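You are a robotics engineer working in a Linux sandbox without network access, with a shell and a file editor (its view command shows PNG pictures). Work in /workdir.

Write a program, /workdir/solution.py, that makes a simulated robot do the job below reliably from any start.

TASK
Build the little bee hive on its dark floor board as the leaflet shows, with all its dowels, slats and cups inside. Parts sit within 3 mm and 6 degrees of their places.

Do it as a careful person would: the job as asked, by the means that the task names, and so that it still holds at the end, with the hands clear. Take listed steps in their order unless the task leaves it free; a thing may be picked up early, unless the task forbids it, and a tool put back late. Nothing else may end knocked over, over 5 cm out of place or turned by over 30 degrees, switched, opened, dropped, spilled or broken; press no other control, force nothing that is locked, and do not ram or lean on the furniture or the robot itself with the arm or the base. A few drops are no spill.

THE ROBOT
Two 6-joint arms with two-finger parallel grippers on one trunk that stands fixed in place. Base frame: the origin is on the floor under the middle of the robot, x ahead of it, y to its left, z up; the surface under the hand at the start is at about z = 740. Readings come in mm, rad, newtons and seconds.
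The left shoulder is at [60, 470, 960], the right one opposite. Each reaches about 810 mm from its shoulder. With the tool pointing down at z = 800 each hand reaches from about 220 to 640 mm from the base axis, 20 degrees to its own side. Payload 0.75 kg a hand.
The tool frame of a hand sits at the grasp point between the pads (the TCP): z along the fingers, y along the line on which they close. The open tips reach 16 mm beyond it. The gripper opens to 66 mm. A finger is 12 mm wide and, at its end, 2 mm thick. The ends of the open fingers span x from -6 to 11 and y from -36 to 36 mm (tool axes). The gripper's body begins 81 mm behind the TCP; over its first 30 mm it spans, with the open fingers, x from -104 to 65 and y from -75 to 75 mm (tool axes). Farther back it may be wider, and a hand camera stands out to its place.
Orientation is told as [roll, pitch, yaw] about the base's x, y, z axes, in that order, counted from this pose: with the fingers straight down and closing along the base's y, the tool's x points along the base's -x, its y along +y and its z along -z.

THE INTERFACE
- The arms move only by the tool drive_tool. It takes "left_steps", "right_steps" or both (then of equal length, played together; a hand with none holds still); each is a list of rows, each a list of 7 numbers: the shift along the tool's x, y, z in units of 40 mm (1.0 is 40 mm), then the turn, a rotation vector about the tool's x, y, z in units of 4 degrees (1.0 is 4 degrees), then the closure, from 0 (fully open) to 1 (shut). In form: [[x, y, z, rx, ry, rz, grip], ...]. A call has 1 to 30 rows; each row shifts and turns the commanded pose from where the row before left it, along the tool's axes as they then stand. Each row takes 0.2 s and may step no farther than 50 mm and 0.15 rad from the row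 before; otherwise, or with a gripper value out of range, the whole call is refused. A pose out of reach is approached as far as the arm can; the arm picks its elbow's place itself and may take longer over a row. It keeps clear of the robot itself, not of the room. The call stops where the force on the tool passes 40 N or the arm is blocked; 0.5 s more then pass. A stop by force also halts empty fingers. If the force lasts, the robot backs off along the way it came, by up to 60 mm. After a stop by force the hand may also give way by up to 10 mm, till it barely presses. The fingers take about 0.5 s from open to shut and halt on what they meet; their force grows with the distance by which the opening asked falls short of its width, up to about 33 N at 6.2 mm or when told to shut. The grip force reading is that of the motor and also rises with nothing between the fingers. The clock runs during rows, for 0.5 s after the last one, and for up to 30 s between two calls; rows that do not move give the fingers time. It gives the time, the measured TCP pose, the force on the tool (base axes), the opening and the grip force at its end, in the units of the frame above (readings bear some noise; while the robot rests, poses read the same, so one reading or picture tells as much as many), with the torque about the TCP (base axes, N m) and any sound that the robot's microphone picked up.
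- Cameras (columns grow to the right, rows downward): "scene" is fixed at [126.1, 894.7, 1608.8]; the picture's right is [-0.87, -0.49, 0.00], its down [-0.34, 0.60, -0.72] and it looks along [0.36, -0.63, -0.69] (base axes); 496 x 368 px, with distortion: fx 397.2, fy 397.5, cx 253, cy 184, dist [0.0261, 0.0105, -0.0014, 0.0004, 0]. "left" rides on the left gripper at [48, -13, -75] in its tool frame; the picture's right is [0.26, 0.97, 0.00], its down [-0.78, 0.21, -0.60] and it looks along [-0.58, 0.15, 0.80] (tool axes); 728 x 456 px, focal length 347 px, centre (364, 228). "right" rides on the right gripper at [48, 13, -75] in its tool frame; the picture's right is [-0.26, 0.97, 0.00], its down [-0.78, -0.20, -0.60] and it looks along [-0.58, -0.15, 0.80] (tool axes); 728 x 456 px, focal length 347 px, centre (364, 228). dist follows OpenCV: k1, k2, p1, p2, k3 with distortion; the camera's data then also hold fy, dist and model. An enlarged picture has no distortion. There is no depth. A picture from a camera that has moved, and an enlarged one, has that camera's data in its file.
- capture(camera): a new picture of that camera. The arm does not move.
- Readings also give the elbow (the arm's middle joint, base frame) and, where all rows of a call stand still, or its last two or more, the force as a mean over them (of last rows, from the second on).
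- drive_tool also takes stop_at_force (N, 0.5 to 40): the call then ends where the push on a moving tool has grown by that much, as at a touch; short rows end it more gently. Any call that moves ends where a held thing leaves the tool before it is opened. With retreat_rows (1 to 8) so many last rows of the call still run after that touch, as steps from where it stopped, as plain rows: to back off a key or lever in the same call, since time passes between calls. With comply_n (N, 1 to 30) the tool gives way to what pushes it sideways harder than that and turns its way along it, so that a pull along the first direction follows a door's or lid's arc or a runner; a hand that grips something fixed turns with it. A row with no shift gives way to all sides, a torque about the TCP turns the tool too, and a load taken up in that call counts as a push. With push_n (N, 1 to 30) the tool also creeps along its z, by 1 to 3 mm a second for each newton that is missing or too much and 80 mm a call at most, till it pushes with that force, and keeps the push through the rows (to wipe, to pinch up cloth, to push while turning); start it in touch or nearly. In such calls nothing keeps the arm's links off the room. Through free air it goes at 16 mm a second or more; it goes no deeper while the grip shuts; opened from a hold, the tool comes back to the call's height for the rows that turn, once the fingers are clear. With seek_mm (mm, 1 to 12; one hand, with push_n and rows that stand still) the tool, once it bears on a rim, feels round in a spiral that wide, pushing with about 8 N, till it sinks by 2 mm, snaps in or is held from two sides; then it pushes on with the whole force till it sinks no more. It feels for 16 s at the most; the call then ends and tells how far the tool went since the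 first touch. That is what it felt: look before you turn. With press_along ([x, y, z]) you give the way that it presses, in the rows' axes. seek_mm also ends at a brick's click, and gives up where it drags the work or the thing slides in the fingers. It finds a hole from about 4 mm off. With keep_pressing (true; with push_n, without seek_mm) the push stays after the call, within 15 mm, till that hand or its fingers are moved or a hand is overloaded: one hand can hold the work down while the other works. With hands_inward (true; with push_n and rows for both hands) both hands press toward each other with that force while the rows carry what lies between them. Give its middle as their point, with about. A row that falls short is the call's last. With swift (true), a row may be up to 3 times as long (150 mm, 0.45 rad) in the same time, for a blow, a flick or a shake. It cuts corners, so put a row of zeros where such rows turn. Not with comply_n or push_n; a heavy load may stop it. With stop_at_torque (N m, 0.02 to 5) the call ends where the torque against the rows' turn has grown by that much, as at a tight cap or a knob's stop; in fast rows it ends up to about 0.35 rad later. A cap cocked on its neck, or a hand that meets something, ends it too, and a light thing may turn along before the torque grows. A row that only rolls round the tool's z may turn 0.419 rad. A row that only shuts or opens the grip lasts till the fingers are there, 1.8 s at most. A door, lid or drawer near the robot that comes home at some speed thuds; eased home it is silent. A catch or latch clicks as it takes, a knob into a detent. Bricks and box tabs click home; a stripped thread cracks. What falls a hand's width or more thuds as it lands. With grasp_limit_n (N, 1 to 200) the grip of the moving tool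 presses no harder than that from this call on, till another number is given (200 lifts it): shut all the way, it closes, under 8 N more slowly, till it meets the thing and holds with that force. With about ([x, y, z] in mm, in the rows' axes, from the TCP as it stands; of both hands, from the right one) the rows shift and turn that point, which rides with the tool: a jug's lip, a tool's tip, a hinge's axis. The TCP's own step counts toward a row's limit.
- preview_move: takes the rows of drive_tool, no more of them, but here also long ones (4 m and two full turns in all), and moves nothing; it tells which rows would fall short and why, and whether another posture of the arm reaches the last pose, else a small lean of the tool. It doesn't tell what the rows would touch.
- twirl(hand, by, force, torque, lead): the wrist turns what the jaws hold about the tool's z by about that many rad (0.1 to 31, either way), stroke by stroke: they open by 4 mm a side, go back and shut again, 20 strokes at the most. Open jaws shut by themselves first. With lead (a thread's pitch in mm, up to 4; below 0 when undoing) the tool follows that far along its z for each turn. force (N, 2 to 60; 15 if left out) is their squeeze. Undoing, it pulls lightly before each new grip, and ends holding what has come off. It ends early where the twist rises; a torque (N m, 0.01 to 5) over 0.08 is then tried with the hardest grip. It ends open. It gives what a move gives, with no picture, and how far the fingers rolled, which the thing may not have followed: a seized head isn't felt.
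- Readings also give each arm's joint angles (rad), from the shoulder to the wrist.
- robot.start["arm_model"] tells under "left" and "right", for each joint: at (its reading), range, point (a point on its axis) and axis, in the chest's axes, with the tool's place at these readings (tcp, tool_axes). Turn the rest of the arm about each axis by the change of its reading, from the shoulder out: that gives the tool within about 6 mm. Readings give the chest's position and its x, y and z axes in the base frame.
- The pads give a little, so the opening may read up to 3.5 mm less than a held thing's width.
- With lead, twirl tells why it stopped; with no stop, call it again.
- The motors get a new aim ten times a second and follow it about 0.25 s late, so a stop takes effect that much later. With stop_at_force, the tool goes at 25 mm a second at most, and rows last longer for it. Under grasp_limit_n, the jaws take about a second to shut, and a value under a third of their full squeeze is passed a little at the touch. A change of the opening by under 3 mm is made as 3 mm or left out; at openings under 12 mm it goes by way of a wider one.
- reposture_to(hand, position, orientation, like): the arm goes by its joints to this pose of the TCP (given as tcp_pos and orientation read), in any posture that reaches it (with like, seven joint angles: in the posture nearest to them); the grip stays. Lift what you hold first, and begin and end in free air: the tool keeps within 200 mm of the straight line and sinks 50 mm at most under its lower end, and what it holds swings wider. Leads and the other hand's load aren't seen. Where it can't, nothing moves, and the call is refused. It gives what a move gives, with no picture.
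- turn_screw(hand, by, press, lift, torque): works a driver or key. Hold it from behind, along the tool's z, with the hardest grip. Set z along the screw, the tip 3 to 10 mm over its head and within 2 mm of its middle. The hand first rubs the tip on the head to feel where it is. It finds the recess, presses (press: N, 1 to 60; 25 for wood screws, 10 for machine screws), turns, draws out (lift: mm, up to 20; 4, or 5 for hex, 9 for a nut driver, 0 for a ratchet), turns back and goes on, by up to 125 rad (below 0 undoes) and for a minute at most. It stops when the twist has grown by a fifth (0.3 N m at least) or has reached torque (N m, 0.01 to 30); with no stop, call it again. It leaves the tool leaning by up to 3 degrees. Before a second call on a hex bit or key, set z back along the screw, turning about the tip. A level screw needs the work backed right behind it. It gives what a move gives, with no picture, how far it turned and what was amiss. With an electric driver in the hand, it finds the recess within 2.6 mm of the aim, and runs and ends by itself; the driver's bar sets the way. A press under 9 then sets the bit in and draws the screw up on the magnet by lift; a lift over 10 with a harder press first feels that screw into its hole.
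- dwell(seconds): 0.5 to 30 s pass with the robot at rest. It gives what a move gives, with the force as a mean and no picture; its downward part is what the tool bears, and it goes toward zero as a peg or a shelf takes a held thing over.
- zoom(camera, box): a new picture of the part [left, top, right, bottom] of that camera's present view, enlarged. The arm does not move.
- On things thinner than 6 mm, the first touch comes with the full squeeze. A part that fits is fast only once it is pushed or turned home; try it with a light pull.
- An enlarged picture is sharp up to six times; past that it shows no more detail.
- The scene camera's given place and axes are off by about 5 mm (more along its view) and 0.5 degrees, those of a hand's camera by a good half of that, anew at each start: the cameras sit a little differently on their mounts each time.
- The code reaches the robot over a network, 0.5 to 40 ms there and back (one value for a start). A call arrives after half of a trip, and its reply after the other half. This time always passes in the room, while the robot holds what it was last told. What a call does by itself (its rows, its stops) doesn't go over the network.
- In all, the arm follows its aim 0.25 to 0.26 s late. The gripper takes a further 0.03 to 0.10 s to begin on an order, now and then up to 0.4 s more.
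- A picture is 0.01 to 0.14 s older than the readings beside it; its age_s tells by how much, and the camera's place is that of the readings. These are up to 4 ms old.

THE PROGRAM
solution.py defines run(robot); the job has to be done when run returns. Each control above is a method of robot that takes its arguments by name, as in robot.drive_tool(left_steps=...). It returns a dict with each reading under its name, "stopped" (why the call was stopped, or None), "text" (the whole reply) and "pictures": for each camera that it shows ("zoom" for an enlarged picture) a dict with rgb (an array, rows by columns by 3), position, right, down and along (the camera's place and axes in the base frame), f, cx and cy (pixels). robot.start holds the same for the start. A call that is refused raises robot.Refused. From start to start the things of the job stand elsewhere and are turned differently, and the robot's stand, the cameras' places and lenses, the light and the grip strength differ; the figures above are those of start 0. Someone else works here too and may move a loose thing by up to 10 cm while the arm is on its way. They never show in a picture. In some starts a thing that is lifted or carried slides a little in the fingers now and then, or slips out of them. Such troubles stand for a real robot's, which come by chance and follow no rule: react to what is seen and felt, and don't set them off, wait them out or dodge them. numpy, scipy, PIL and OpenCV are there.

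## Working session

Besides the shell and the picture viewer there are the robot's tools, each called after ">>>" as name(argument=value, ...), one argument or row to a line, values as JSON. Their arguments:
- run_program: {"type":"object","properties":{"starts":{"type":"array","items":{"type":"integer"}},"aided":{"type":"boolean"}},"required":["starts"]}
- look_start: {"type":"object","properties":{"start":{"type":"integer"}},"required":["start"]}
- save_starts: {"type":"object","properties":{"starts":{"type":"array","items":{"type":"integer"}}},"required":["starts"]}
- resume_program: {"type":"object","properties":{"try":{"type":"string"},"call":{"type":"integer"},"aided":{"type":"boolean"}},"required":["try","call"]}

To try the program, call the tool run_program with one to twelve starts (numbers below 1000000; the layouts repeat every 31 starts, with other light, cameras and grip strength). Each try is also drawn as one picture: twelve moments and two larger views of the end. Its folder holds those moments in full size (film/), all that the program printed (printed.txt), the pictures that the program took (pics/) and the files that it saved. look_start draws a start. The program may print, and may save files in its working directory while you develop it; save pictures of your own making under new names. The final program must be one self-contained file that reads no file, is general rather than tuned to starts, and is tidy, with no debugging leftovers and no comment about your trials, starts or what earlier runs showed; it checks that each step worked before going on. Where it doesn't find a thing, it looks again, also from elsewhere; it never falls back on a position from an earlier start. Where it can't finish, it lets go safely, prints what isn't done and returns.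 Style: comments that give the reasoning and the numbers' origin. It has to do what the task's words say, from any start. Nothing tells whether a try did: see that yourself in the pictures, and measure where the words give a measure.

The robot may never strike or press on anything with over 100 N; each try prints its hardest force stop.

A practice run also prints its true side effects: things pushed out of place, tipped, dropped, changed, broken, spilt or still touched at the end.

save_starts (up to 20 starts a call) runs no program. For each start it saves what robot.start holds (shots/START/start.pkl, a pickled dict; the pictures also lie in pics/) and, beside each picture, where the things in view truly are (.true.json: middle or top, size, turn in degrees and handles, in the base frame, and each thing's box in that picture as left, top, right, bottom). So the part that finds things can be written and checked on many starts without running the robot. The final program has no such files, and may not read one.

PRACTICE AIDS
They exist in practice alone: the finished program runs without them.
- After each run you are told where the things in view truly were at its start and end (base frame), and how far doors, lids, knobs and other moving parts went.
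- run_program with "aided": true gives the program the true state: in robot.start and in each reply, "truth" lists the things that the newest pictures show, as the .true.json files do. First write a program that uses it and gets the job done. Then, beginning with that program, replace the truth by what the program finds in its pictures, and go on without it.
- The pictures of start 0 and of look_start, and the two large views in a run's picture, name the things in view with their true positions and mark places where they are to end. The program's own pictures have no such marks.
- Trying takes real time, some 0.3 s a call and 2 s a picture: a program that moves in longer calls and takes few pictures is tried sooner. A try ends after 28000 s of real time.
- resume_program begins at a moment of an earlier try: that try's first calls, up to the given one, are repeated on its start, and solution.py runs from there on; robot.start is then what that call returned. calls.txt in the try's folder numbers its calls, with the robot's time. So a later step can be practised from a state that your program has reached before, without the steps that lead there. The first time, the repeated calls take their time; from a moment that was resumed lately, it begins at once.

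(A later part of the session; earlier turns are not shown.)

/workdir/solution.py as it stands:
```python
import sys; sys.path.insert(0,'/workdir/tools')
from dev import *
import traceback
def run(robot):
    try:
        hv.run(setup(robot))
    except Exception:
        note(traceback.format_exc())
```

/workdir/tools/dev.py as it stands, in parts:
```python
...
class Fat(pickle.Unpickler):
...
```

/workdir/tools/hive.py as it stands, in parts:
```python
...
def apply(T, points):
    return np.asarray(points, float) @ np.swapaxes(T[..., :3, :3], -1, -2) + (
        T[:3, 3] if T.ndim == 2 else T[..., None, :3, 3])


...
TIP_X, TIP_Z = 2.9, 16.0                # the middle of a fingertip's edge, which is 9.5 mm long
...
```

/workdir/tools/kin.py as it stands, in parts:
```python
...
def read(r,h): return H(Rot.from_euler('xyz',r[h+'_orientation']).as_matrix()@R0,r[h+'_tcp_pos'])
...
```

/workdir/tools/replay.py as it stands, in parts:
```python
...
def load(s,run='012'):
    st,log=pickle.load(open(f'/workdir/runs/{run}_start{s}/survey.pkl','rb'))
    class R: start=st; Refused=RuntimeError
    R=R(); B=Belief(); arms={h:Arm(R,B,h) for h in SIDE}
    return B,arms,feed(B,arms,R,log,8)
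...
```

>>> run_program(
  starts=[316,314,312,320],
)

```text
start 316: the program ran to its end; ended at 1318 s after 792 calls; force stops 0; side effects: none; picture: runs/043_start316/film.png
truly, at the start (base frame, mm): nest box middle [574.0, 438.0, 770.0], turned 100.0 degrees; brood box middle [567.0, 711.0, 765.0], turned -49.0 degrees; honey box middle [558.0, 7.0, 762.0], turned -95.0 degrees; hive lid middle [563.0, -225.0, 759.0], turned -59.0 degrees; hive dowel middle [438.0, 454.0, 755.0], turned -31.0 degrees; hive dowel middle [325.0, 301.0, 755.0], turned -85.0 degrees; hive dowel middle [394.0, 586.0, 755.0], turned 121.0 degrees; hive dowel middle [271.0, 384.0, 755.0], turned 116.0 degrees; hive dowel middle [353.0, 225.0, 755.0], turned -129.0 degrees; hive dowel middle [281.0, 159.0, 755.0], turned 144.0 degrees; entrance plate middle [552.0, 566.0, 765.0], turned 160.0 degrees; bamboo slat middle [365.0, 39.0, 756.0], turned -114.0 degrees; bamboo slat middle [348.0, 1.0, 756.0], turned -114.0 degrees; bamboo slat middle [331.0, -37.0, 756.0], turned -114.0 degrees; feeder cup middle [344.0, 147.0, 753.0], turned -50.0 degrees; feeder cup middle [397.0, -243.0, 753.0], turned -93.0 degrees
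truly, at the end (base frame, mm): nest box middle [494.0, 220.0, 800.0], turned -90.0 degrees; brood box middle [500.0, 221.0, 855.0], turned -90.0 degrees; honey box middle [500.0, 220.0, 902.0], turned -90.0 degrees; hive lid middle [500.0, 220.0, 939.0], turned -90.0 degrees; entrance plate middle [408.0, 220.0, 799.0], turned -90.0 degrees; vent bung middle [501.0, 220.0, 941.0], turned -3.0 degrees; dowel block middle [365.0, 425.0, 749.0], turned -90.0 degrees
The hive is built.

start 314: the program ran to its end; ended at 1156 s after 730 calls; force stops 0; side effects: none; picture: runs/043_start314/film.png
truly, at the start (base frame, mm): nest box middle [618.0, 181.0, 770.0], turned -85.0 degrees; brood box middle [561.0, 429.0, 765.0], turned 142.0 degrees; honey box middle [741.0, -234.0, 762.0], turned 6.0 degrees; hive lid middle [642.0, -491.0, 759.0], turned 154.0 degrees; hive dowel middle [356.0, 24.0, 755.0], turned 127.0 degrees; hive dowel middle [330.0, 270.0, 755.0], turned -101.0 degrees; hive dowel middle [361.0, 340.0, 755.0], turned -43.0 degrees; hive dowel middle [303.0, -25.0, 755.0], turned 118.0 degrees; hive dowel middle [504.0, 263.0, 755.0], turned 34.0 degrees; hive dowel middle [319.0, 441.0, 755.0], turned 2.0 degrees; entrance plate middle [370.0, -113.0, 765.0], turned 55.0 degrees; bamboo slat middle [419.0, -202.0, 756.0], turned -58.0 degrees; bamboo slat middle [441.0, -237.0, 756.0], turned -58.0 degrees; bamboo slat middle [463.0, -273.0, 756.0], turned -58.0 degrees; feeder cup middle [485.0, -353.0, 753.0], turned 126.0 degrees; feeder cup middle [306.0, -273.0, 753.0], turned -107.0 degrees
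truly, at the end (base frame, mm): nest box middle [543.0, -30.0, 800.0], turned -90.0 degrees; brood box middle [548.0, -30.0, 855.0], turned -89.0 degrees; honey box middle [548.0, -30.0, 902.0], turned -90.0 degrees; hive lid middle [549.0, -31.0, 939.0], turned -90.0 degrees; entrance plate middle [457.0, -31.0, 799.0], turned -90.0 degrees; vent bung middle [549.0, -31.0, 941.0], turned -40.0 degrees
The hive is built.

start 312: the program ran to its end; ended at 1406 s after 876 calls; force stops 0; side effects: none; picture: runs/043_start312/film.png
truly, at the start (base frame, mm): nest box middle [562.0, 387.0, 770.0], turned -5.0 degrees; brood box middle [520.0, 643.0, 765.0], turned 94.0 degrees; honey box middle [582.0, -92.0, 762.0], turned -102.0 degrees; hive lid middle [625.0, -333.0, 759.0], turned -80.0 degrees; hive dowel middle [367.0, 570.0, 755.0], turned -20.0 degrees; hive dowel middle [300.0, 358.0, 755.0], turned 68.0 degrees; hive dowel middle [311.0, 469.0, 755.0], turned 119.0 degrees; hive dowel middle [365.0, 38.0, 755.0], turned 133.0 degrees; hive dowel middle [310.0, 135.0, 755.0], turned 134.0 degrees; hive dowel middle [379.0, 495.0, 755.0], turned 150.0 degrees; entrance plate middle [286.0, 255.0, 765.0], turned -141.0 degrees; bamboo slat middle [347.0, -70.0, 756.0], turned -71.0 degrees; bamboo slat middle [361.0, -109.0, 756.0], turned -71.0 degrees; bamboo slat middle [375.0, -148.0, 756.0], turned -71.0 degrees; feeder cup middle [335.0, -260.0, 753.0], turned -74.0 degrees; feeder cup middle [395.0, -256.0, 753.0], turned 86.0 degrees
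truly, at the end (base frame, mm): nest box middle [493.0, 121.0, 800.0], turned -90.0 degrees; brood box middle [498.0, 120.0, 855.0], turned -90.0 degrees; honey box middle [499.0, 121.0, 902.0], turned -90.0 degrees; hive lid middle [499.0, 121.0, 939.0], turned -90.0 degrees; entrance plate middle [406.0, 121.0, 799.0], turned -90.0 degrees; vent bung middle [499.0, 121.0, 941.0], turned 129.0 degrees
The hive is built.

start 320: the program ran to its end; ended at 1574 s after 971 calls; force stops 0; side effects: none; picture: runs/043_start320/film.png
truly, at the start (base frame, mm): nest box middle [686.0, 355.0, 770.0], turned 87.0 degrees; brood box middle [603.0, 601.0, 765.0], turned -170.0 degrees; honey box middle [701.0, -116.0, 762.0], turned 3.0 degrees; hive lid middle [627.0, -368.0, 759.0], turned -124.0 degrees; hive dowel middle [393.0, 477.0, 755.0], turned 79.0 degrees; hive dowel middle [447.0, 525.0, 755.0], turned 70.0 degrees; hive dowel middle [547.0, 255.0, 755.0], turned 14.0 degrees; hive dowel middle [383.0, 391.0, 755.0], turned 72.0 degrees; hive dowel middle [556.0, 315.0, 755.0], turned 163.0 degrees; hive dowel middle [422.0, 112.0, 755.0], turned -137.0 degrees; entrance plate middle [532.0, 437.0, 765.0], turned -117.0 degrees; bamboo slat middle [504.0, -41.0, 756.0], turned -74.0 degrees; bamboo slat middle [515.0, -80.0, 756.0], turned -74.0 degrees; bamboo slat middle [527.0, -120.0, 756.0], turned -74.0 degrees; feeder cup middle [478.0, -239.0, 753.0], turned 98.0 degrees; feeder cup middle [404.0, -191.0, 753.0], turned -161.0 degrees
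truly, at the end (base frame, mm): nest box middle [592.0, 120.0, 800.0], turned -91.0 degrees; brood box middle [597.0, 120.0, 855.0], turned -91.0 degrees; honey box middle [598.0, 121.0, 902.0], turned -91.0 degrees; hive lid middle [598.0, 122.0, 939.0], turned -91.0 degrees; entrance plate middle [506.0, 121.0, 799.0], turned -91.0 degrees; vent bung middle [598.0, 121.0, 941.0], turned -163.0 degrees
The hive is built.
```

```bash
cd /workdir; cp old/final042.py solution.py; for s in 316 314 312 320; do echo == $s; grep -E "FOUND|TROUBLE|stirred|REPLY" runs/043_start$s/log.txt | cut -c1-160 | head -20; done; echo; grep -E "LEG honey" runs/043_start314/log.txt
```

```text
== 316
== 314
459  stirred [-2.6  0.5  3.9  0.5  0.5 -0.2] F [ 5.9 -4.8 -0.7] h 4.0
504  stirred [-1.9 -2.2  7.5 -0.3  0.8 -0.3] F [ 7.7  7.1 -1.7] h 9.0
== 312
== 320
232 TROUBLE the slat isn't between the fingers
240 FOUND slat [63.9 55.4  0.1  0.0  0.0 -0.0] [432.2  67.3 740.0] lean 0.0
464  stirred [-0.7  1.0  6.3  0.1  0.2 -0.2] F [ 7.7 -3.2 -0.8] h 6.3
527    REPLY stopped in row 11 (left hand): the held thing left the tool; the commanded pose is now the measured one left joints allow a turn about the tool's z
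527 TROUBLE the left arm was stopped: stopped in row 11 (left hand): the held thing left the tool; the commanded pose is now the measured one
569 TROUBLE the brood isn't in the hand as it was taken
572 TROUBLE the brood isn't in the hand as it was taken
574 TROUBLE the brood isn't in the hand as it was taken
576 TROUBLE the brood isn't in the hand as it was taken
578 TROUBLE the brood isn't in the hand as it was taken
591 FOUND brood [ 0.7  0.6 -0.3  0.1 -0.1  0.1] [381.5 114.2 740.0] lean 0.0
670 TROUBLE something isn't where it was

467 LEG honey right False tilt 41 [ 755.2 -231.0  740.1] [ 379.3 -410.7  740.0]
485 LEG honey right True tilt 20 [ 378.8 -410.5  740.0] [559.0 -26.4 880.2]
```

```bash
cd /workdir; cat > /tmp/slid.py <<'E'
import glob,re,sys,numpy as np
for f in sorted(glob.glob('/workdir/runs/0[34]*/log.txt')):
    if int(f.split('/')[-2][:3]) not in (33,34,35,36,38,40,41,43): continue
    L=open(f).read().split('\n'); kind=None; hand=None
    for i,l in enumerate(L):
        if ' LEG ' in l: kind,hand=l.split()[2:4]
        if ' slid ' in l:
            v=np.array(re.findall(r'-?\d+\.\d',l.split('slid')[1]),float)
            if abs(v[4])>3.5 or np.abs(v[:3]).max()>2.5:
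                see=[x for x in L[max(i-4,0):i] if 'see' in x or 'refit' in x]
                print(f.split('/')[-2],l.split()[0],kind,hand,v,'|',' ; '.join(' '.join(x.split()[1:])[:70] for x in see[-2:]))
E
python3 /tmp/slid.py | cut -c1-230 | head -90
```

```text
033_start34 244 slat right [-0.1 -0.2  1.7 -1.3  5.4  1. ] | see run ne90/309 ho93/75 sl85/70 sl44/95 ; refit slat 74/88
033_start34 376 brood left [-3.3  0.2  9.2  1.6 -0.5 -0.9] | see run ne72/263 br46/219 ho63/10 fl99/28 sl99/23 sl88/83 sl92/70 re88 ; refit brood 77/230
033_start34 386 brood left [-1.7 -0.1  0.   0.5 -3.6 -0.5] | see attempt ne82/247 br71/239 fl99/29 sl82/67 sl90/107 sl87/85 re92/40
033_start35 352 dowel right [-3.1 -0.  -3.1 -0.1  0.1  0. ] | see pick ne92/45 fl96/57 tr94/99 do26/80 ; refit dowel 79/59
033_start36 302 slat left [-0.1  0.  -0.4  0.1  4.   0.2] | see attempt ne95/276 ho87/96 sl86/114 sl93/93
033_start41 160 nest left [0.  0.2 0.1 0.7 4.4 0.1] | see attempt ne74/217
033_start41 303 slat left [-0.4  0.1 -0.9  0.2  4.7 -0.1] | see attempt ne90/258 ho98/50 sl88/85 sl71/117
033_start41 375 slat left [ 0.1  0.   0.2 -0.1 -3.6 -0.3] | see attempt ne87/142 ho92/135 sl91/87 sl79/131 sl84/105
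033_start41 526 brood left [-0.7 -0.   0.1 -1.   5.4  0.1] | see attempt ne94/45 br88/103 ho92/153 fl99/14
033_start41 640 honey left [10.8 -0.8 17.9  2.9  0.3 -1.5] | see pick ne97/34 br98/69 ho30/241 fl85/10 re85/106 ; refit honey 88/259
033_start44 276 slat right [-0.4  0.  -0.7  0.3 -3.7  0.5] | see attempt ne89/324 ho78/153 sl81/57 sl72/78 sl91/83
033_start45 498 honey left [-0.4  0.  -0.1  1.5  4.4 -0.6] | see attempt ho78/159
036_start127 139 nest left [ 1.1 -0.1  2.6 -0.6 -0.3  0.2] | see run ne82/216 br99/21
036_start127 147 nest left [-0.2  0.2  0.2  0.7  3.8  0.2] | see attempt ne72/224
036_start127 568 brood left [-0.1  0.   4.1  0.9 -0.9 -0. ] | see run ne77/259 br46/232 ho53/13 fl94/26 sl73/46 sl94/87 sl98/75 re84 ; refit brood 87/240
036_start20 405 brood left [ 0.7 -0.2 -0.8 -0.7 -4.1 -0.2] | see attempt ne77/167 br80/289 fl92/25 tr98/26 sl80/92 sl91/125 sl87/13
036_start21 391 brood left [ 0.9 -0.   3.5  0.6  0.5  0.1] | see attempt ne61/87 br86/165 sl81/74 sl87/83 sl89/74
036_start21 461 honey right [ 3.1  0.1  3.7  0.6 -1.8 -0.5] | see set_down ho51/214 ; refit honey 89/208
036_start23 292 slat left [-0.3 -0.1 -0.3 -0.3 -4.1 -0.3] | see attempt ne90/162 ho83/153 sl91/97 sl79/133 sl76/116
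036_start23 304 slat left [-0.2 -0.  -0.1 -0.1 -3.7  0.2] | see attempt ne80/208 ho85/144 sl88/98 sl84/133 sl76/118
036_start24 277 slat left [ 0.3  0.1  0.6 -0.5 -5.8 -0.1] | see attempt ne74/179 ho88/165 sl87/98 sl87/117 sl71/122
036_start24 290 slat left [-0.  -0.  -0.8 -0.2 -3.9 -0.1] | see attempt ne73/179 ho88/143 sl92/101 sl90/118 sl73/126
036_start24 302 slat left [ 0.   0.1  0.1 -0.2 -5.2  0.2] | see attempt ne69/180 ho91/129 sl93/103 sl91/114 sl77/131
036_start24 314 slat left [ 0.6  0.  -0.1 -0.1 -4.9 -0.1] | see attempt ne70/181 ho91/121 sl94/104 sl93/112 sl80/132
036_start24 326 slat left [ 1.1  0.1  0.6 -0.2 -6.2 -0. ] | see attempt ne66/194 ho89/104 sl87/106 sl94/108 sl81/133
036_start24 365 slat left [-0.2 -0.  -0.2 -0.1 -3.6 -0.1] | see attempt ne74/195 ho81/169 sl86/95 sl84/129 sl76/119
036_start25 442 brood left [ 1.6  0.   0.2 -0.5  6.7  0.4] | see attempt ne78/130 br72/195 sl90/79 sl95/84 sl6/76
036_start25 459 brood left [-0.4  0.1  0.6 -0.2  6.4  0.1] | see attempt ne83/112 br94/204 sl89/72 sl94/77 sl8/76
036_start25 674 brood left [-1.4  0.1  1.5  0.2  5.8  0.2] | see attempt ne70/171 br88/228 fl98/28 sl94/92 sl91/109 sl3/32 re85/11 
036_start26 187 slat left [ 2.1 -0.3  2.6 -3.7  4.7  0.1] | see attempt ne86/287 ho90/51 sl56/86 ; refit slat 87/85
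036_start26 610 cup left [ 0.8 -0.   3.3  0.3  0.  -0. ] | see run ho88/249 re90/30 cu59/110 ; refit cup 91/112
036_start27 235 slat left [ 0.   0.1  0.3  0.1 -4.   0. ] | see attempt ne91/448 ho90/22 sl73/67 sl78/53
036_start27 247 slat left [ 0.1  0.   0.4 -0.2 -4.   0.1] | see attempt ne92/436 ho87/28 sl71/72 sl75/58
036_start27 542 honey left [ 2.3  0.   4.7 -1.3 -0.4  0.3] | see take_hold ne91/203 br100/63 ho77/222 fl90/46 tr99/33 pl89/51 ; see pick ne94/36 br100/34 ho83/220 fl79/11 tr94/167
036_start28 140 nest left [-0.   0.1  0.3  0.3  5.2 -0. ] | see attempt ne75/223
036_start28 151 nest left [-0.2 -0.   0.5 -0.1  8.2 -0.1] | see attempt ne89/224
036_start28 193 plate left [-0.   0.   0.2 -0.4  5.9 -0.3] | see attempt ne86/176 fl92/30 pl80/63 cu96/108
036_start29 150 nest left [-0.3  0.2  0.2  0.1  3.8 -0.2] | see attempt ne76/203
036_start29 158 nest left [-0.2  0.1  0.3  0.4  4.4 -0.2] | see attempt ne77/221
036_start29 166 nest left [-0.1  0.1  0.1  0.3  4.3 -0.1] | see attempt ne75/219
036_start29 177 nest left [-0.3 -0.1  0.2 -0.6  8.   0.4] | see attempt ne88/214
036_start30 187 slat left [-1.5 -0.2  3.4 -1.2 13.2  1.4] | see pick ne72/52 ho93/25 fl96/16 tr82/9 sl86/85 sl76/86 sl48/99 re69/7 ; refit slat 69/108
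036_start30 432 brood left [-0.8  0.3  0.7  0.2  5.   0.5] | see attempt ne66/113 br62/201 sl94/87 sl89/81 sl87/78
038_start0 324 dowel left [ 3.2 -0.7 -3.2 -0.6  8.  -1.2] | see pick br94/85 pl47/209 bu82/120 do53/40 ; refit dowel 63/38
040_start202 398 brood left [-0.5 -0.1  6.6  1.   0.6  0. ] | see run ne80/233 br46/248 ho41/16 fl93/24 tr99/8 sl85/97 sl99/29 sl90/ ; refit brood 87/249
040_start202 491 honey right [ 2.7 -0.2  4.6  0.6 -1.  -0.6] | see set_down ne88/35 br96/60 ho28/155 re83/183 cu80/21 do71/27 ; refit honey 86/149
040_start202 508 honey left [ 1.2 -0.1  3.2  0.7 -0.2 -0.3] | see run ne90/16 br78/49 ho47/238 fl96/20 re85/75 pl83/10 ; refit honey 87/251
040_start203 206 slat left [-0.2  0.  -0.1 -0.3 -3.8 -0.2] | see attempt ne91/265 sl98/103
040_start203 334 slat left [-0.3 -0.1 -0.7 -0.3  7.6  0.1] | see attempt ne90/393 ho89/167 sl89/99 sl86/68 sl73/85 pl68/61
040_start204 225 slat left [ 0.   0.  -0.   0.1 -3.7 -0.2] | see attempt ne94/202 ho82/78 sl79/127 sl88/91
040_start204 751 bung left [ 0.1 -0.1 -0.7  0.1  3.7 -0. ] | see attempt li89/248 bu100/41
040_start25 485 honey right [-0.6 -0.1  0.3 -0.3  6.8  0.2] | see attempt ne90/37 br93/46 ho81/282 fl96/22 tr92/98 pl97/28
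043_start314 645 lid right [ 1.7  0.   5.1 -0.2 -0.6  0.1] | see run li35/223 tr90/104 ; refit lid 77/237
043_start320 131 nest left [ 1.1  0.1  4.5 -0.6 -1.   0.4] | see set_down ne47/209 ; refit nest 91/210
043_start320 147 nest left [ 1.8 -0.1  4.  -0.9 -0.1  0.2] | see run ne53/222 fl62/51 ; refit nest 85/230
043_start320 155 nest left [-0.1  0.1  0.2  0.7  3.9 -0.2] | see attempt ne72/229
043_start320 324 slat left [-0.4  0.1 -0.6  0.2  3.8 -0. ] | see attempt ne87/274 ho96/61 sl81/128 sl84/91
043_start320 336 slat left [-0.4  0.  -0.7  0.2  4.1 -0.1] | see attempt ne89/265 ho97/64 sl78/129 sl84/92
043_start320 348 slat left [-0.4  0.  -0.2  0.3  3.6 -0.1] | see attempt ne89/290 ho94/70 sl76/118 sl82/95
043_start320 561 brood left [ 0.5  0.2  0.4  2.2  8.1 -3.1] | see attempt ne41/89 br31/176 ho94/139 fl80/10 sl12/9 ; refit brood 65/67
043_start320 605 brood left [-0.2  0.   0.2  0.5  5.  -0.2] | see attempt ne66/88 br37/199 sl84/87 sl85/79 sl90/88 do73/81 ; refit brood 88/196
043_start320 807 cup left [-3.3  0.2 -1.4  0.1 -0.6 -0. ] | see pick ne61/41 fl91/78 re87/46 cu92/103
```

```bash
cd /workdir; awk '$1>=500 && $1<=680' runs/043_start320/log.txt | cut -c1-175 | head -190
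```

```text
500   push 4.3 [ 2.7 -0.8 -0.4 -0.3 -0.2  0.4] F [-2.4  2.0  0.3]
503 travel left 7 [ 1.9  2.0 -1.0  0.2 -0.0  0.2]
504   see inspect ne75/376 fl90/84 sl96/42 sl95/48 sl93/66 re74/40 pl67/82 do68/24 do87/38
507 travel left 21 [-0.2  0.9 -1.7  0.1  0.0 -0.3]
508   see inspect ne73/430 br84/144 ho92/177 fl90/84 tr95/191 sl95/22 sl93/29 sl94/25 pl75/130 do75/37 do79/47 do74/29
509 travel left 21 [-0.0  0.0  0.4  0.3  0.1 -0.0]
511 travel right 22 [-1.9 -0.0  1.1 -0.0 -0.1  0.1]
512   see inspect ne81/355 ho94/85 fl94/167 tr96/106 sl86/49 sl82/52 sl90/56 re92/20 pl82/73 do61/39 do81/25
514 travel right 11 [-0.8  1.7  1.0 -0.1  0.2  0.1]
515   see inspect ne72/396 br99/10 ho88/188 fl92/92 tr95/155 sl91/13 sl93/21 sl92/16 pl72/132 do92/34 do76/54 do85/28
515 MISFIT [-0.9  0.0 -0.1]
515 LEG brood left True tilt 41 [597.3 598.2 739.9] [588.1 116.9 830.3]
517 travel right 27 [-0.4  1.2  0.0  0.0 -0.0 -0.0]
518 travel left 20 [-0.4  1.7  0.4 -0.0 -0.1  0.2]
519   see take_hold br90/273 tr93/114 bu99/62 do92/59 do84/15
521  near [ 1.1 -0.9 -0.1  0.0  0.0 -0.1]
523   see take_hold ne88/40 br94/239 fl69/26 tr85/7 bu106/12 do80/130 do84/42 do33/13
523  down [ 0.7 -0.1 -0.5  0.0 -0.0 -0.1] [-3.4 -2.6  2.1]
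524  gap 19.7 [ 1.3  0.3 -0.8  0.1 -0.2  0.0]
526   see pick ne80/51 br93/191 tr94/73 bu95/72 do86/113
526    slid [ 0.0 -0.2 -0.2  0.0  0.0 -0.1]
526 CHECKPOINT picked t=824 cpu=58
527    REPLY stopped in row 11 (left hand): the held thing left the tool; the commanded pose is now the measured one left joints allow a turn about the tool's z of: [1.396, -4
527 TROUBLE the left arm was stopped: stopped in row 11 (left hand): the held thing left the tool; the commanded pose is now the measured one
531 travel left 10 [-2.1  1.0 -6.1 -0.2  1.0 -0.2]
532   see search br51/276 tr87/96 do92/44
534 travel left 8 [ 1.6 -4.3 -2.3 -0.5  0.1 -0.4]
535   see search br74/258 tr87/34
535 LEG brood left True tilt 41 [601.6 596.5 740.0] [589.6 115.4 830.3]
536 travel left 15 [-1.8  3.4  0.3  0.3 -0.1  0.1]
537   see take_hold br67/270 tr94/132 bu97/63 do91/51
539  near [-0.6 -1.3 -0.1 -0.1  0.3 -0.4]
541   see take_hold ne83/34 br65/237 fl65/25 tr82/13 bu100/27 do80/135
541  down [-1.2 -0.2 -0.4  0.0 -0.0  0.7] [-4.7 -2.0  1.7]
542  gap 19.7 [-0.5  0.1 -0.4 -0.0 -0.2  0.4]
544   see pick ne80/47 br94/196 tr94/105 bu93/75 do90/104
544    slid [ 1.9 -0.1 -1.1  0.8  0.1  0.1]
544 CHECKPOINT picked t=850 cpu=60
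546 travel left 32 [-0.5  0.3 -5.1  0.2  0.7 -0.4]
547   see run ne77/66 br87/196 ho92/139 fl97/11
547    slid [ 0.4 -0.1 -0.0  0.1  0.1  0.0]
547  ways [26.8]
550   see attempt ne85/104 br88/195 ho90/147 fl95/12 sl87/10
550    slid [ 0.1 -0.0 -0.0 -0.0  0.2 -0.0]
550  rim [1.5 3.7 0.7 0.2 0.2 0.3] F [ 0.5 -0.9  2.0] h 17.0
551  rim [ 1.0  2.3  0.5  0.2 -0.2  0.1] F [-0.6  1.1  1.9] h 16.8
552  rim [ 1.1  1.7 -0.5  0.4 -0.0  0.3] F [-1.9  3.2  1.5] h 15.8
553  rim [ 0.2  1.2 -2.5  0.5  0.1 -0.0] F [-4.1  5.4 -0.9] h 14.1
554    move [ 0.2  1.3 12.4  0.6  0.2 -0.1] F [-0.9  2.3  1.3] h 13.5
554  swept [ 0.2  1.3 12.4  0.6  0.2 -0.1] F [-0.9  2.3  1.3] h 13.5
555  in [ 0.3 -0.5 11.5  0.2  0.2 -0.3] F [ 0.5 -0.5  0.8] h 12.2
557   see attempt ne86/105 br59/170 ho86/174 fl97/18 sl73/13
557   refit brood 77/157
557    slid [-0.4 -0.4 -0.4 -3.6  1.8  1.6]
557  home [ 0.2 -0.2  8.6  4.4  1.4  0.1] F [ 4.7 -4.8  8.1] h 16.7
558  ways [30.0]
561   see attempt ne34/98 br33/175 ho92/141 fl96/12 sl16/15
561   see attempt ne41/89 br31/176 ho94/139 fl80/10 sl12/9
561   RETRY True 0.39 0.43
561   refit brood 65/67
561    slid [ 0.5  0.2  0.4  2.2  8.1 -3.1]
561  rim [-5.7 -0.4 -2.0 -3.2  8.0  0.3] F [-2.3  2.8  2.5] h 29.2
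562  rim [-1.1 -3.2  0.1 -0.1 -0.1 -0.5] F [-0.1 -2.8  1.1] h 16.1
563  rim [-1.1 -1.1 -0.4 -0.3 -0.0 -0.2] F [-0.1 -1.3  2.1] h 15.8
564  rim [-1.3  0.2 -4.0 -0.1  0.6  0.3] F [ 0.0  0.1 -1.8] h 12.6
565  rim [ 1.8  1.5  0.8 -0.0 -0.2  0.1] F [-0.3 -1.0  0.9] h 16.9
566    move [ 1.7  1.5 15.2  0.0 -0.2  0.1] F [-1.1  0.4  2.4] h 15.6
566  swept [ 1.7  1.5 15.2  0.0 -0.2  0.1] F [-1.1  0.4  2.4] h 15.6
567  in [ 0.4  1.2 13.2 -0.1  0.2  0.1] F [-1.1  1.5  2.2] h 13.6
569   see attempt ne98/36 br42/92 ho90/124 fl98/6
569   refit brood 27/177
569 TROUBLE the brood isn't in the hand as it was taken
571 travel left 16 [-3.1  0.8 -0.9  0.1  0.2  0.4]
572   see set_down ne23/15 br47/63 ho65/111 fl97/25 re80/210 do61/29
572   refit brood 34/151
572 TROUBLE the brood isn't in the hand as it was taken
573 travel left 2 [-1.5 -1.2 -1.2 -0.0 -0.0  0.2]
574   see set_down ne22/18 br50/64 ho67/119 fl97/27 re83/212 do69/29
574   refit brood 28/197
574 TROUBLE the brood isn't in the hand as it was taken
575 travel left 2 [-0.9 -0.5 -0.8  0.0  0.3  0.2]
576   see set_down ne16/15 br50/63 ho68/105 fl98/26 re81/209 do62/30
576   refit brood 30/201
576 TROUBLE the brood isn't in the hand as it was taken
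577 travel left 2 [-0.8  0.1 -0.9 -0.1  0.1  0.3]
578   see set_down ne23/14 br49/64 ho67/89 fl93/27 re81/209 do69/30
578   refit brood 29/203
578 TROUBLE the brood isn't in the hand as it was taken
579 travel left 2 [-1.1  0.8 -1.7  0.1  0.1 -0.0]
580   see set_down ne18/15 br92/30 ho70/84 fl98/26 re82/207 do65/29
580    slid [ 0.0 -0.0 -0.3  0.1  1.3  0.1]
582  set [-1.2 -2.7  1.3 -0.2  0.1 -0.1] [-4.0  4.7  6.8]
587 travel left 13 [ 1.3  0.3  0.4 -0.2 -0.1  0.2]
588   see search ne87/377 br95/250 ho79/30 fl97/93 tr84/179 sl98/50 sl81/48 sl97/49 re77/82 pl81/73 bu109/35 do87/41 do72/27 do69/25
590 travel left 9 [ 0.6  1.1  0.8 -0.1 -0.2  0.2]
591   see search ne83/273 br95/249 fl91/110 tr96/160 sl98/57 sl88/29 sl97/60 re77/66 pl81/70 do70/25 do83/34
591 score 1.4
591 confirm brood [384.0 116.0 740.0] [382.0 114.0 740.0] lean 0 yaw -180 0.83 -92
591 confirm brood [384.0 116.0 740.0] [382.0 114.0 740.0] lean 0 yaw -90 0.89 -35
591 confirm brood [384.0 116.0 740.0] [382.0 114.0 740.0] lean 0 yaw 0 0.96 53
591 confirm brood [384.0 116.0 740.0] [381.0 114.0 740.0] lean 0 yaw 90 0.86 -48
591 FOUND brood [ 0.7  0.6 -0.3  0.1 -0.1  0.1] [381.5 114.2 740.0] lean 0.0
591 LEG brood left True tilt 10 [381.5 114.2 740.0] [591.3 115.3 830.2]
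592 travel left 10 [ 0.6 -0.8  0.7 -0.1  0.1 -0.1]
593   see take_hold ne87/112 br85/216 fl91/50 tr93/237 sl75/23 bu99/42 do72/39
595  near [ 0.1  1.4 -0.4 -0.3 -0.0  0.2]
597   see take_hold ne91/28 br89/229 fl90/40 tr93/60
597  down [-1.5  0.2 -1.9  0.0  0.0 -0.2] [1.0 0.3 1.5]
598  gap 19.7 [-1.6 -0.0 -2.4  0.0  0.0 -0.2]
600   see pick ne87/43 br88/202 fl80/25 tr96/130 do68/12
600    slid [-0.0 -0.0 -0.3  0.1 -0.0 -0.2]
600 CHECKPOINT picked t=926 cpu=66
601 travel left 17 [-2.2 -1.5 -1.6  0.2  0.4 -0.1]
602   see run ne84/180 br84/201 sl89/73 sl70/77 sl92/80 do68/53
602    slid [ 0.1 -0.0  0.1  0.0  0.3 -0.0]
602  ways [30.0]
605   see attempt ne66/88 br37/199 sl84/87 sl85/79 sl90/88 do73/81
605   refit brood 88/196
605    slid [-0.2  0.0  0.2  0.5  5.0 -0.2]
605  rim [-4.7 -1.3 -2.6 -0.5  5.0  0.2] F [ 4.4 -2.6  3.5] h 20.7
606  rim [-1.2 -1.0 -0.0  0.1  0.2 -0.1] F [-2.2  0.7  1.0] h 16.0
607  rim [-1.4  0.6 -4.8  0.2  0.4 -0.1] F [-2.8  1.1 -2.1] h 11.7
608  rim [-0.2 -0.0 -1.4 -0.1 -0.1 -0.2] F [ 1.1 -1.1 -1.5] h 14.6
609    move [-0.4  0.3 11.8 -0.0  0.0 -0.1] F [-0.3  0.5 -1.1] h 11.9
609  swept [-0.4  0.3 11.8 -0.0  0.0 -0.1] F [-0.3  0.5 -1.1] h 11.9
610  in [-1.5  1.0  9.9  0.2  0.4  0.1] F [-6.3  4.2 -3.1] h 10.7
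612   see attempt ne72/104 br80/194 sl81/84 sl90/79 sl89/91 do78/58
612    slid [ 0.1 -0.1 -0.2  0.7  0.2 -0.1]
612  home [-0.1  0.8  1.1 -0.6  0.4  0.2] F [-5.2  2.1  2.4] h 2.5
612  centre [-1.4  0.6  0.1] aim [0.0 0.0 0.0]
613  centre [ 0.3 -0.8 -0.1] aim [ 1.0 -0.4 -0.0]
617 travel left 13 [-1.0 -1.7 -1.2 -0.0  0.0 -0.3]
618   see check ne82/155 ho72/26 fl93/23 sl97/13 sl71/14 sl82/13 re85/71 pl90/97
618   refit brood 77/375
618  as left 0.77 [ 0.4 -1.0  0.2 -0.0  0.1 -0.0] F [-0.6 -1.1  1.4] h 0.4
618   refit brood 77/374
618  as seated 0.77 support 82 [ 0.4 -1.0  0.1 -0.0  0.1 -0.1] F [-0.6 -1.1  1.4] h 0.3
618 CHECKPOINT step 9 t=949 cpu=67
618 LEG dowel left True tilt 28 [436.7 518.2 739.9] [546.7  44.4 867.2]
619 travel left 15 [ 1.2 -3.3  0.9  0.1  0.0  0.0]
620   see take_hold fl90/8 tr93/112 bu98/49 do75/90
622  near [-0.4 -0.6  0.1 -0.1  0.0 -0.0]
624   see take_hold fl97/12 bu91/45 do86/125
624  down [-0.8  0.1 -0.8 -0.1  0.2  0.2] [0.6 0.3 2.1]
625  gap 8.5 [-0.6  0.4 -1.1 -0.0  0.0  0.3]
627   see pick tr94/99 re71/26 bu107/15 do89/82
627    slid [-0.0 -0.0 -0.4 -0.3  0.1  0.2]
627 CHECKPOINT picked t=960 cpu=67
628 travel left 24 [ 0.4  2.3 -0.3  0.2 -0.0  0.3]
629   see run ne68/87 li72/45 br90/253 ho82/94 sl92/53 sl96/31 re86/75 cu69/55 cu73/52 do78/81
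629    slid [ 0.1 -0.1 -0.2 -0.2  0.0  0.1]
629  ways [30.0]
632   see attempt ne63/97 li42/11 br87/270 ho86/24 sl93/74 sl95/49 re87/70 cu71/57 cu72/44 do84/58
632    slid [ 0.0 -0.0 -0.1 -0.1 -0.3  0.0]
632  rim [ 0.1  0.9 -0.7 -0.0 -0.2  0.2] F [ 1.3 -0.9  1.2] h 11.6
633    move [-1.7  1.3  5.3  0.3  0.5  0.1] F [-3.2  3.7 -0.1] h 5.4
633  swept [-1.7  1.3  5.3  0.3  0.5  0.1] F [-3.2  3.7 -0.1] h 5.4
634  in [-2.0  1.1  6.0  0.4  0.7 -0.0] F [-5.3  4.3 -1.7] h 6.1
636   see attempt ne65/93 br83/267 ho88/12 sl90/85 sl93/62 re83/69 cu71/57 cu74/46 do81/35
636    slid [-0.0 -0.0 -0.0 -0.0 -1.1  0.0]
636  home [ 0.2 -0.1 -0.0 -0.7 -0.3  0.4] F [-2.9  2.5  4.5] h 0.0
641 travel left 9 [-0.5  0.5  0.8 -0.1  0.0 -0.3]
642   see check ne64/75 li95/180 br84/220 ho84/31 sl88/66 sl86/60
642   refit dowel 91/62
642  as left 0.91 [-0.4  0.3  0.2 -2.2 -1.0  0.0] F [-1.5 -0.3  0.2] h 0.4
642   refit dowel 90/62
642  as seated 0.90 support 22 [-0.3  0.2 -0.0 -1.1 -0.6 -0.0] F [-1.5 -0.3  0.2] h 0.1
642 CHECKPOINT step 10 t=980 cpu=68
642 LEG dowel left True tilt 10 [548.3 309.6 740.1] [548.0 184.6 866.9]
643 travel left 12 [ 3.3  0.5  0.4 -0.3  0.0 -0.1]
644   see take_hold ne98/46 br89/34 fl90/97 tr70/116 do74/62
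646  near [ 0.4  0.8 -0.0 -0.2  0.1  0.0]
648   see take_hold ne97/27 fl84/64 tr97/68 do76/107
648  down [ 0.6 -0.2 -0.2 -0.1  0.1 -0.1] [ 2.0 -1.3  1.8]
649  gap 8.5 [ 0.3 -0.3 -0.5 -0.1  0.1 -0.1]
651   see pick ne92/24 fl94/74 tr66/133 pl91/14 do85/65
651    slid [-0.0 -0.1 -0.2  0.1  1.2 -0.0]
651 CHECKPOINT picked t=992 cpu=68
652 travel left 16 [-0.9  1.9 -1.2  0.1 -0.2 -0.1]
653   see run ne77/48 br86/228 ho91/42 fl91/29 sl96/67 sl84/48 sl95/59 do88/9 do76/66
653    slid [ 0.2 -0.1 -0.1 -0.1 -0.1  0.0]
653  ways [30.0]
656   see attempt ne48/39 br89/243 ho98/20 fl94/30 sl93/50 sl93/34 sl96/46 do84/51
656    slid [ 0.1 -0.0 -0.2 -0.0 -0.1 -0.0]
656  rim [-1.7 -0.6  0.4  0.1  0.1 -0.1] F [-3.8  1.9  0.8] h 12.7
657  rim [-0.8 -0.3 -0.7  0.1  0.1  0.2] F [-3.6  2.1  1.3] h 11.6
658    move [-0.7 -0.3  8.4  0.1  0.3  0.1] F [-2.3  1.2  0.8] h 8.4
658  swept [-0.7 -0.3  8.4  0.1  0.3  0.1] F [-2.3  1.2  0.8] h 8.4
659  in [-0.4 -0.2  7.6 -0.0  0.4  0.1] F [-1.4  1.4  0.6] h 7.6
661   see attempt ne68/31 br86/224 ho98/16 fl94/29 sl88/38 sl90/26 sl93/40 do85/34
```

```bash
cd /workdir; cat tools/mont.py; python3 - <<'E'
import cv2,numpy as np
ims=[cv2.imread('/workdir/runs/043_start320/see/%04d.jpg'%k) for k in (550,557,561,569,572,580)]
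im=np.vstack([np.hstack(ims[i:i+2]) for i in (0,2,4)])
cv2.imwrite('/workdir/view/a.png',im)
E
```

```text
import sys, cv2, numpy as np
def mont(files, out, cols=2, scale=1.0, label=True):
    ims=[]
    for f in files:
        im=cv2.imread(f) if isinstance(f,str) else f
        if scale!=1: im=cv2.resize(im,None,fx=scale,fy=scale,interpolation=cv2.INTER_AREA if scale<1 else cv2.INTER_CUBIC)
        im=im.copy()
        if label and isinstance(f,str): cv2.putText(im,'/'.join(f.split('/')[-3::2])[-30:],(3,12),0,0.4,(0,255,255),1)
        ims.append(im)
    h=max(i.shape[0] for i in ims); w=max(i.shape[1] for i in ims)
    rows=(len(ims)+cols-1)//cols
    M=np.zeros((rows*h,cols*w,3),np.uint8)
    for k,i in enumerate(ims):
        r,c=divmod(k,cols); M[r*h:r*h+i.shape[0],c*w:c*w+i.shape[1]]=i
    cv2.imwrite(out,M)
if __name__=='__main__':
    mont(sys.argv[4:],sys.argv[1],int(sys.argv[2]),float(sys.argv[3]))
```

View /workdir/view/a.png

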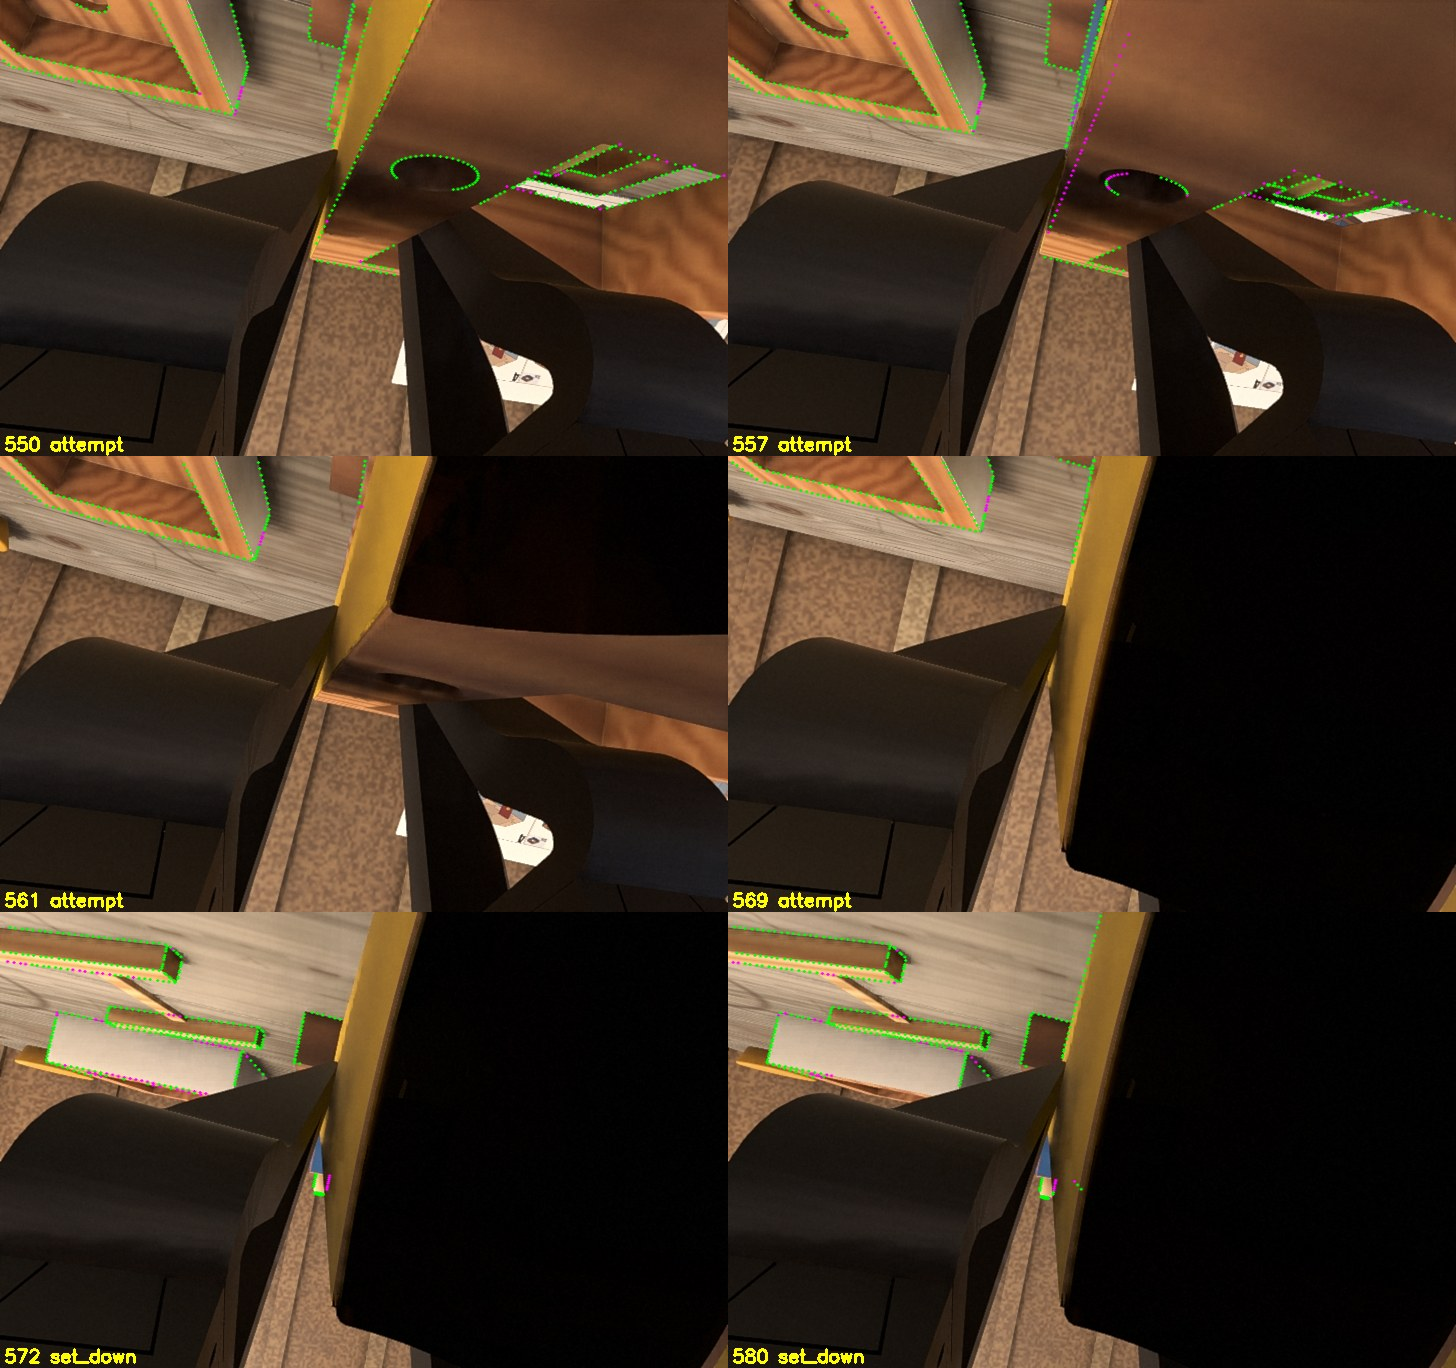

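```bash
cd /workdir; cat > /tmp/boxstat.py <<'E'
import sys,glob,re; sys.path.insert(0,'/workdir/tools')
from dev import *
rows=[]
for f in sorted(glob.glob('/workdir/runs/0[34]*/log.txt')):
    run=f.split('/')[-2]
    if int(run[:3]) not in (33,34,35,36,38,40,41,43): continue
    L=open(f).read().split('\n')
    idx=[i for i,l in enumerate(L) if ' LEG ' in l]+[len(L)]
    for i,j in zip(idx,idx[1:]):
        w=L[i].split()
        if w[2] not in('nest','brood','honey') or w[4]!='True': continue
        seg=L[i:j]
        e=[k for k,l in enumerate(seg) if 'CHECKPOINT step' in l]
        if e: seg=seg[:e[0]]
        p=[l for l in seg if 'CHECKPOINT picked' in l]
        if not p: continue
        try: _,_,ex=Fat(open(f[:-7]+'ck/%04d.pkl'%int(p[0].split()[0]),'rb')).load()
        except Exception as er: continue
        part,leg,parent,local=ex
        G=local@leg.grasp; pad=apply(G,[TIP_X,0,TIP_Z-14])
        head=np.degrees(np.arctan2(-G[1,1]*0+G[0,1]*-1,G[1,1]))
        tilt=np.degrees(np.arcsin(-G[2,0]))
        sl=[float(re.findall(r'-?\d+\.\d',l.split('slid')[1])[4]) for l in seg if ' slid ' in l]
        att=sum(' home ' in l for l in seg); st=sum('stirred' in l for l in seg)
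        rim=[float(re.findall(r'-?\d+\.\d',l.split('rim')[1])[2]) for l in seg if ' rim ' in l]
        tr=[l.split('TROUBLE')[1][:30] for l in seg if 'TROUBLE' in l]
        rows.append((w[3][0],round(head),round(pad[0]),round(pad[1]),round(tilt),w[2],run,'att',att,'stir',st,'rims',len(rim),'minz %.1f'%min(rim or [0]),'pitch %.1f'%max(sl,key=abs),tr[:1]))
for r in sorted(rows): print(*r)
E
python3 /tmp/boxstat.py > /tmp/boxstat.txt; wc -l /tmp/boxstat.txt; cut -c1-140 /tmp/boxstat.txt | head -130
```

```text
14 /tmp/boxstat.txt
l -90 -70 0 20 brood 043_start312 att 1 stir 0 rims 3 minz -1.3 pitch -0.1 []
l -90 -70 0 20 honey 043_start320 att 1 stir 0 rims 1 minz -2.6 pitch -0.2 []
l -90 -70 0 28 honey 043_start316 att 1 stir 0 rims 1 minz -0.5 pitch -0.4 []
l 0 0 -70 41 brood 043_start320 att 0 stir 0 rims 0 minz 0.0 pitch 0.0 [' the left arm was stopped: sto']
l 0 0 -70 41 brood 043_start320 att 1 stir 0 rims 9 minz -4.0 pitch 8.1 [" the brood isn't in the hand a"]
l 0 0 70 10 brood 043_start316 att 1 stir 0 rims 1 minz -1.6 pitch -0.4 []
l 0 0 70 10 brood 043_start320 att 1 stir 0 rims 4 minz -4.8 pitch 5.0 []
l 0 0 70 10 nest 043_start312 att 1 stir 0 rims 5 minz -2.0 pitch -0.4 []
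l 0 0 70 20 nest 043_start320 att 2 stir 0 rims 7 minz 0.3 pitch 3.9 []
l 0 0 70 35 nest 043_start314 att 1 stir 0 rims 1 minz -1.4 pitch -0.4 []
l 180 0 -70 10 nest 043_start316 att 1 stir 0 rims 2 minz -4.6 pitch -2.8 []
r 90 -70 0 20 brood 043_start314 att 1 stir 0 rims 2 minz -0.1 pitch -0.4 []
r 90 -70 0 20 honey 043_start314 att 1 stir 1 rims 1 minz -2.1 pitch 1.3 []
r 90 -70 0 41 honey 043_start312 att 1 stir 0 rims 3 minz -0.1 pitch 0.2 []
```

```bash
cd /workdir; cat > /tmp/boxstat.py <<'E'
import sys,glob,re,numpy as np,collections
rows=[]
for f in sorted(glob.glob('/workdir/runs/0[34]*/log.txt')):
    run=f.split('/')[-2]
    if int(run[:3]) not in (33,34,35,36,38,40,41,43): continue
    L=open(f).read().split('\n')
    idx=[i for i,l in enumerate(L) if ' LEG ' in l]+[len(L)]
    for i,j in zip(idx,idx[1:]):
        w=L[i].split()
        if w[2] not in('nest','brood','honey') or w[4]!='True': continue
        seg=L[i:j]
        e=[k for k,l in enumerate(seg) if 'CHECKPOINT step' in l]
        if e: seg=seg[:e[0]]
        if not any(' rim ' in l for l in seg): continue
        tilt=int(w[6])
        sl=[float(re.findall(r'-?\d+\.\d',l.split('slid')[1])[4]) for l in seg if ' slid ' in l]
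        att=sum(' home ' in l for l in seg); st=sum('stirred' in l for l in seg)
        rim=[[float(x) for x in re.findall(r'-?\d+\.\d',l.split('rim')[1])] for l in seg if ' rim ' in l]
        tr=[l.split('TROUBLE')[1][:30] for l in seg if 'TROUBLE' in l]
        rows.append((w[3][0],tilt,w[2],run,att,st,len(rim),min(r[2] for r in rim),max(sl,key=abs),tr[:1],rim[0][2]))
by=collections.defaultdict(list)
for r in rows: by[r[:2]].append(r)
for k in sorted(by):
    v=by[k]; print(k,len(v),'att>1:',sum(r[4]>1 for r in v),'stir',sum(r[5]>0 for r in v),'pitch>3',sum(abs(r[8])>3 for r in v),'trouble',sum(bool(r[9]) for r in v),'first z %.1f sd %.1f'%(np.mean([r[10] for r in v]),np.std([r[10] for r in v])),'minz',np.mean([r[7] for r in v]).round(1))
for r in rows:
    if r[4]>1 or r[9] or abs(r[8])>3: print(*r)
E
python3 /tmp/boxstat.py | cut -c1-140 | head -70
```

```text
('l', -10) 5 att>1: 0 stir 1 pitch>3 0 trouble 0 first z -0.6 sd 1.3 minz -1.2
('l', 0) 2 att>1: 1 stir 0 pitch>3 1 trouble 0 first z 0.0 sd 0.5 minz -0.8
('l', 10) 45 att>1: 6 stir 6 pitch>3 4 trouble 1 first z -1.0 sd 1.5 minz -1.5
('l', 20) 30 att>1: 8 stir 3 pitch>3 8 trouble 1 first z -0.7 sd 1.3 minz -1.5
('l', 28) 5 att>1: 0 stir 1 pitch>3 0 trouble 0 first z -0.5 sd 0.7 minz -0.5
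('l', 35) 5 att>1: 0 stir 0 pitch>3 0 trouble 0 first z -0.5 sd 0.7 minz -1.3
('l', 41) 4 att>1: 1 stir 0 pitch>3 2 trouble 1 first z -0.0 sd 0.7 minz -2.2
('l', 46) 1 att>1: 0 stir 0 pitch>3 0 trouble 0 first z -1.4 sd 0.0 minz -1.4
('r', 20) 13 att>1: 1 stir 3 pitch>3 1 trouble 0 first z -2.6 sd 2.4 minz -2.7
('r', 28) 3 att>1: 0 stir 0 pitch>3 0 trouble 0 first z -0.5 sd 1.4 minz -1.5
('r', 35) 7 att>1: 0 stir 0 pitch>3 0 trouble 0 first z -1.8 sd 1.4 minz -2.2
('r', 41) 3 att>1: 0 stir 0 pitch>3 0 trouble 0 first z -2.0 sd 1.7 minz -2.1
('r', 50) 4 att>1: 0 stir 1 pitch>3 0 trouble 0 first z -0.9 sd 2.0 minz -1.4
l 20 brood 033_start34 2 5 5 -0.8 -3.6 [] -0.4
l 20 nest 033_start41 2 0 5 -4.2 4.4 [] 0.8
l 41 brood 033_start41 2 0 7 -2.0 5.4 [] -0.7
l 20 honey 033_start45 2 1 5 -1.7 4.4 [] -0.9
l 20 nest 033_start78 2 0 7 -1.4 3.4 [] 0.6
l 20 nest 036_start127 2 0 4 -1.7 3.8 [] 1.2
l 0 brood 036_start20 2 0 4 -1.1 -4.1 [] 0.5
l 10 brood 036_start25 5 0 13 -5.0 0.8 [" the brood doesn't go in"] -5.0
l 10 brood 036_start25 5 1 10 -2.6 6.7 [] 1.6
l 10 brood 036_start25 3 2 5 -2.7 1.8 [] -0.4
l 10 brood 036_start25 3 2 3 -2.1 1.1 [] -2.1
l 20 brood 036_start25 5 0 14 -2.7 5.8 [" the brood doesn't go in"] 0.6
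l 20 nest 036_start28 3 0 8 -1.3 8.2 [] -0.3
l 10 nest 036_start29 5 1 7 -0.7 8.0 [] -0.7
l 10 brood 036_start30 2 0 3 -0.5 5.0 [] -0.5
r 20 honey 040_start25 2 1 6 -1.5 6.8 [] -0.7
l 20 nest 043_start320 2 0 7 0.3 3.9 [] 1.3
l 41 brood 043_start320 1 0 9 -4.0 8.1 [" the brood isn't in the hand a"] 0.7
l 10 brood 043_start320 1 0 4 -4.8 5.0 [] -2.6
```

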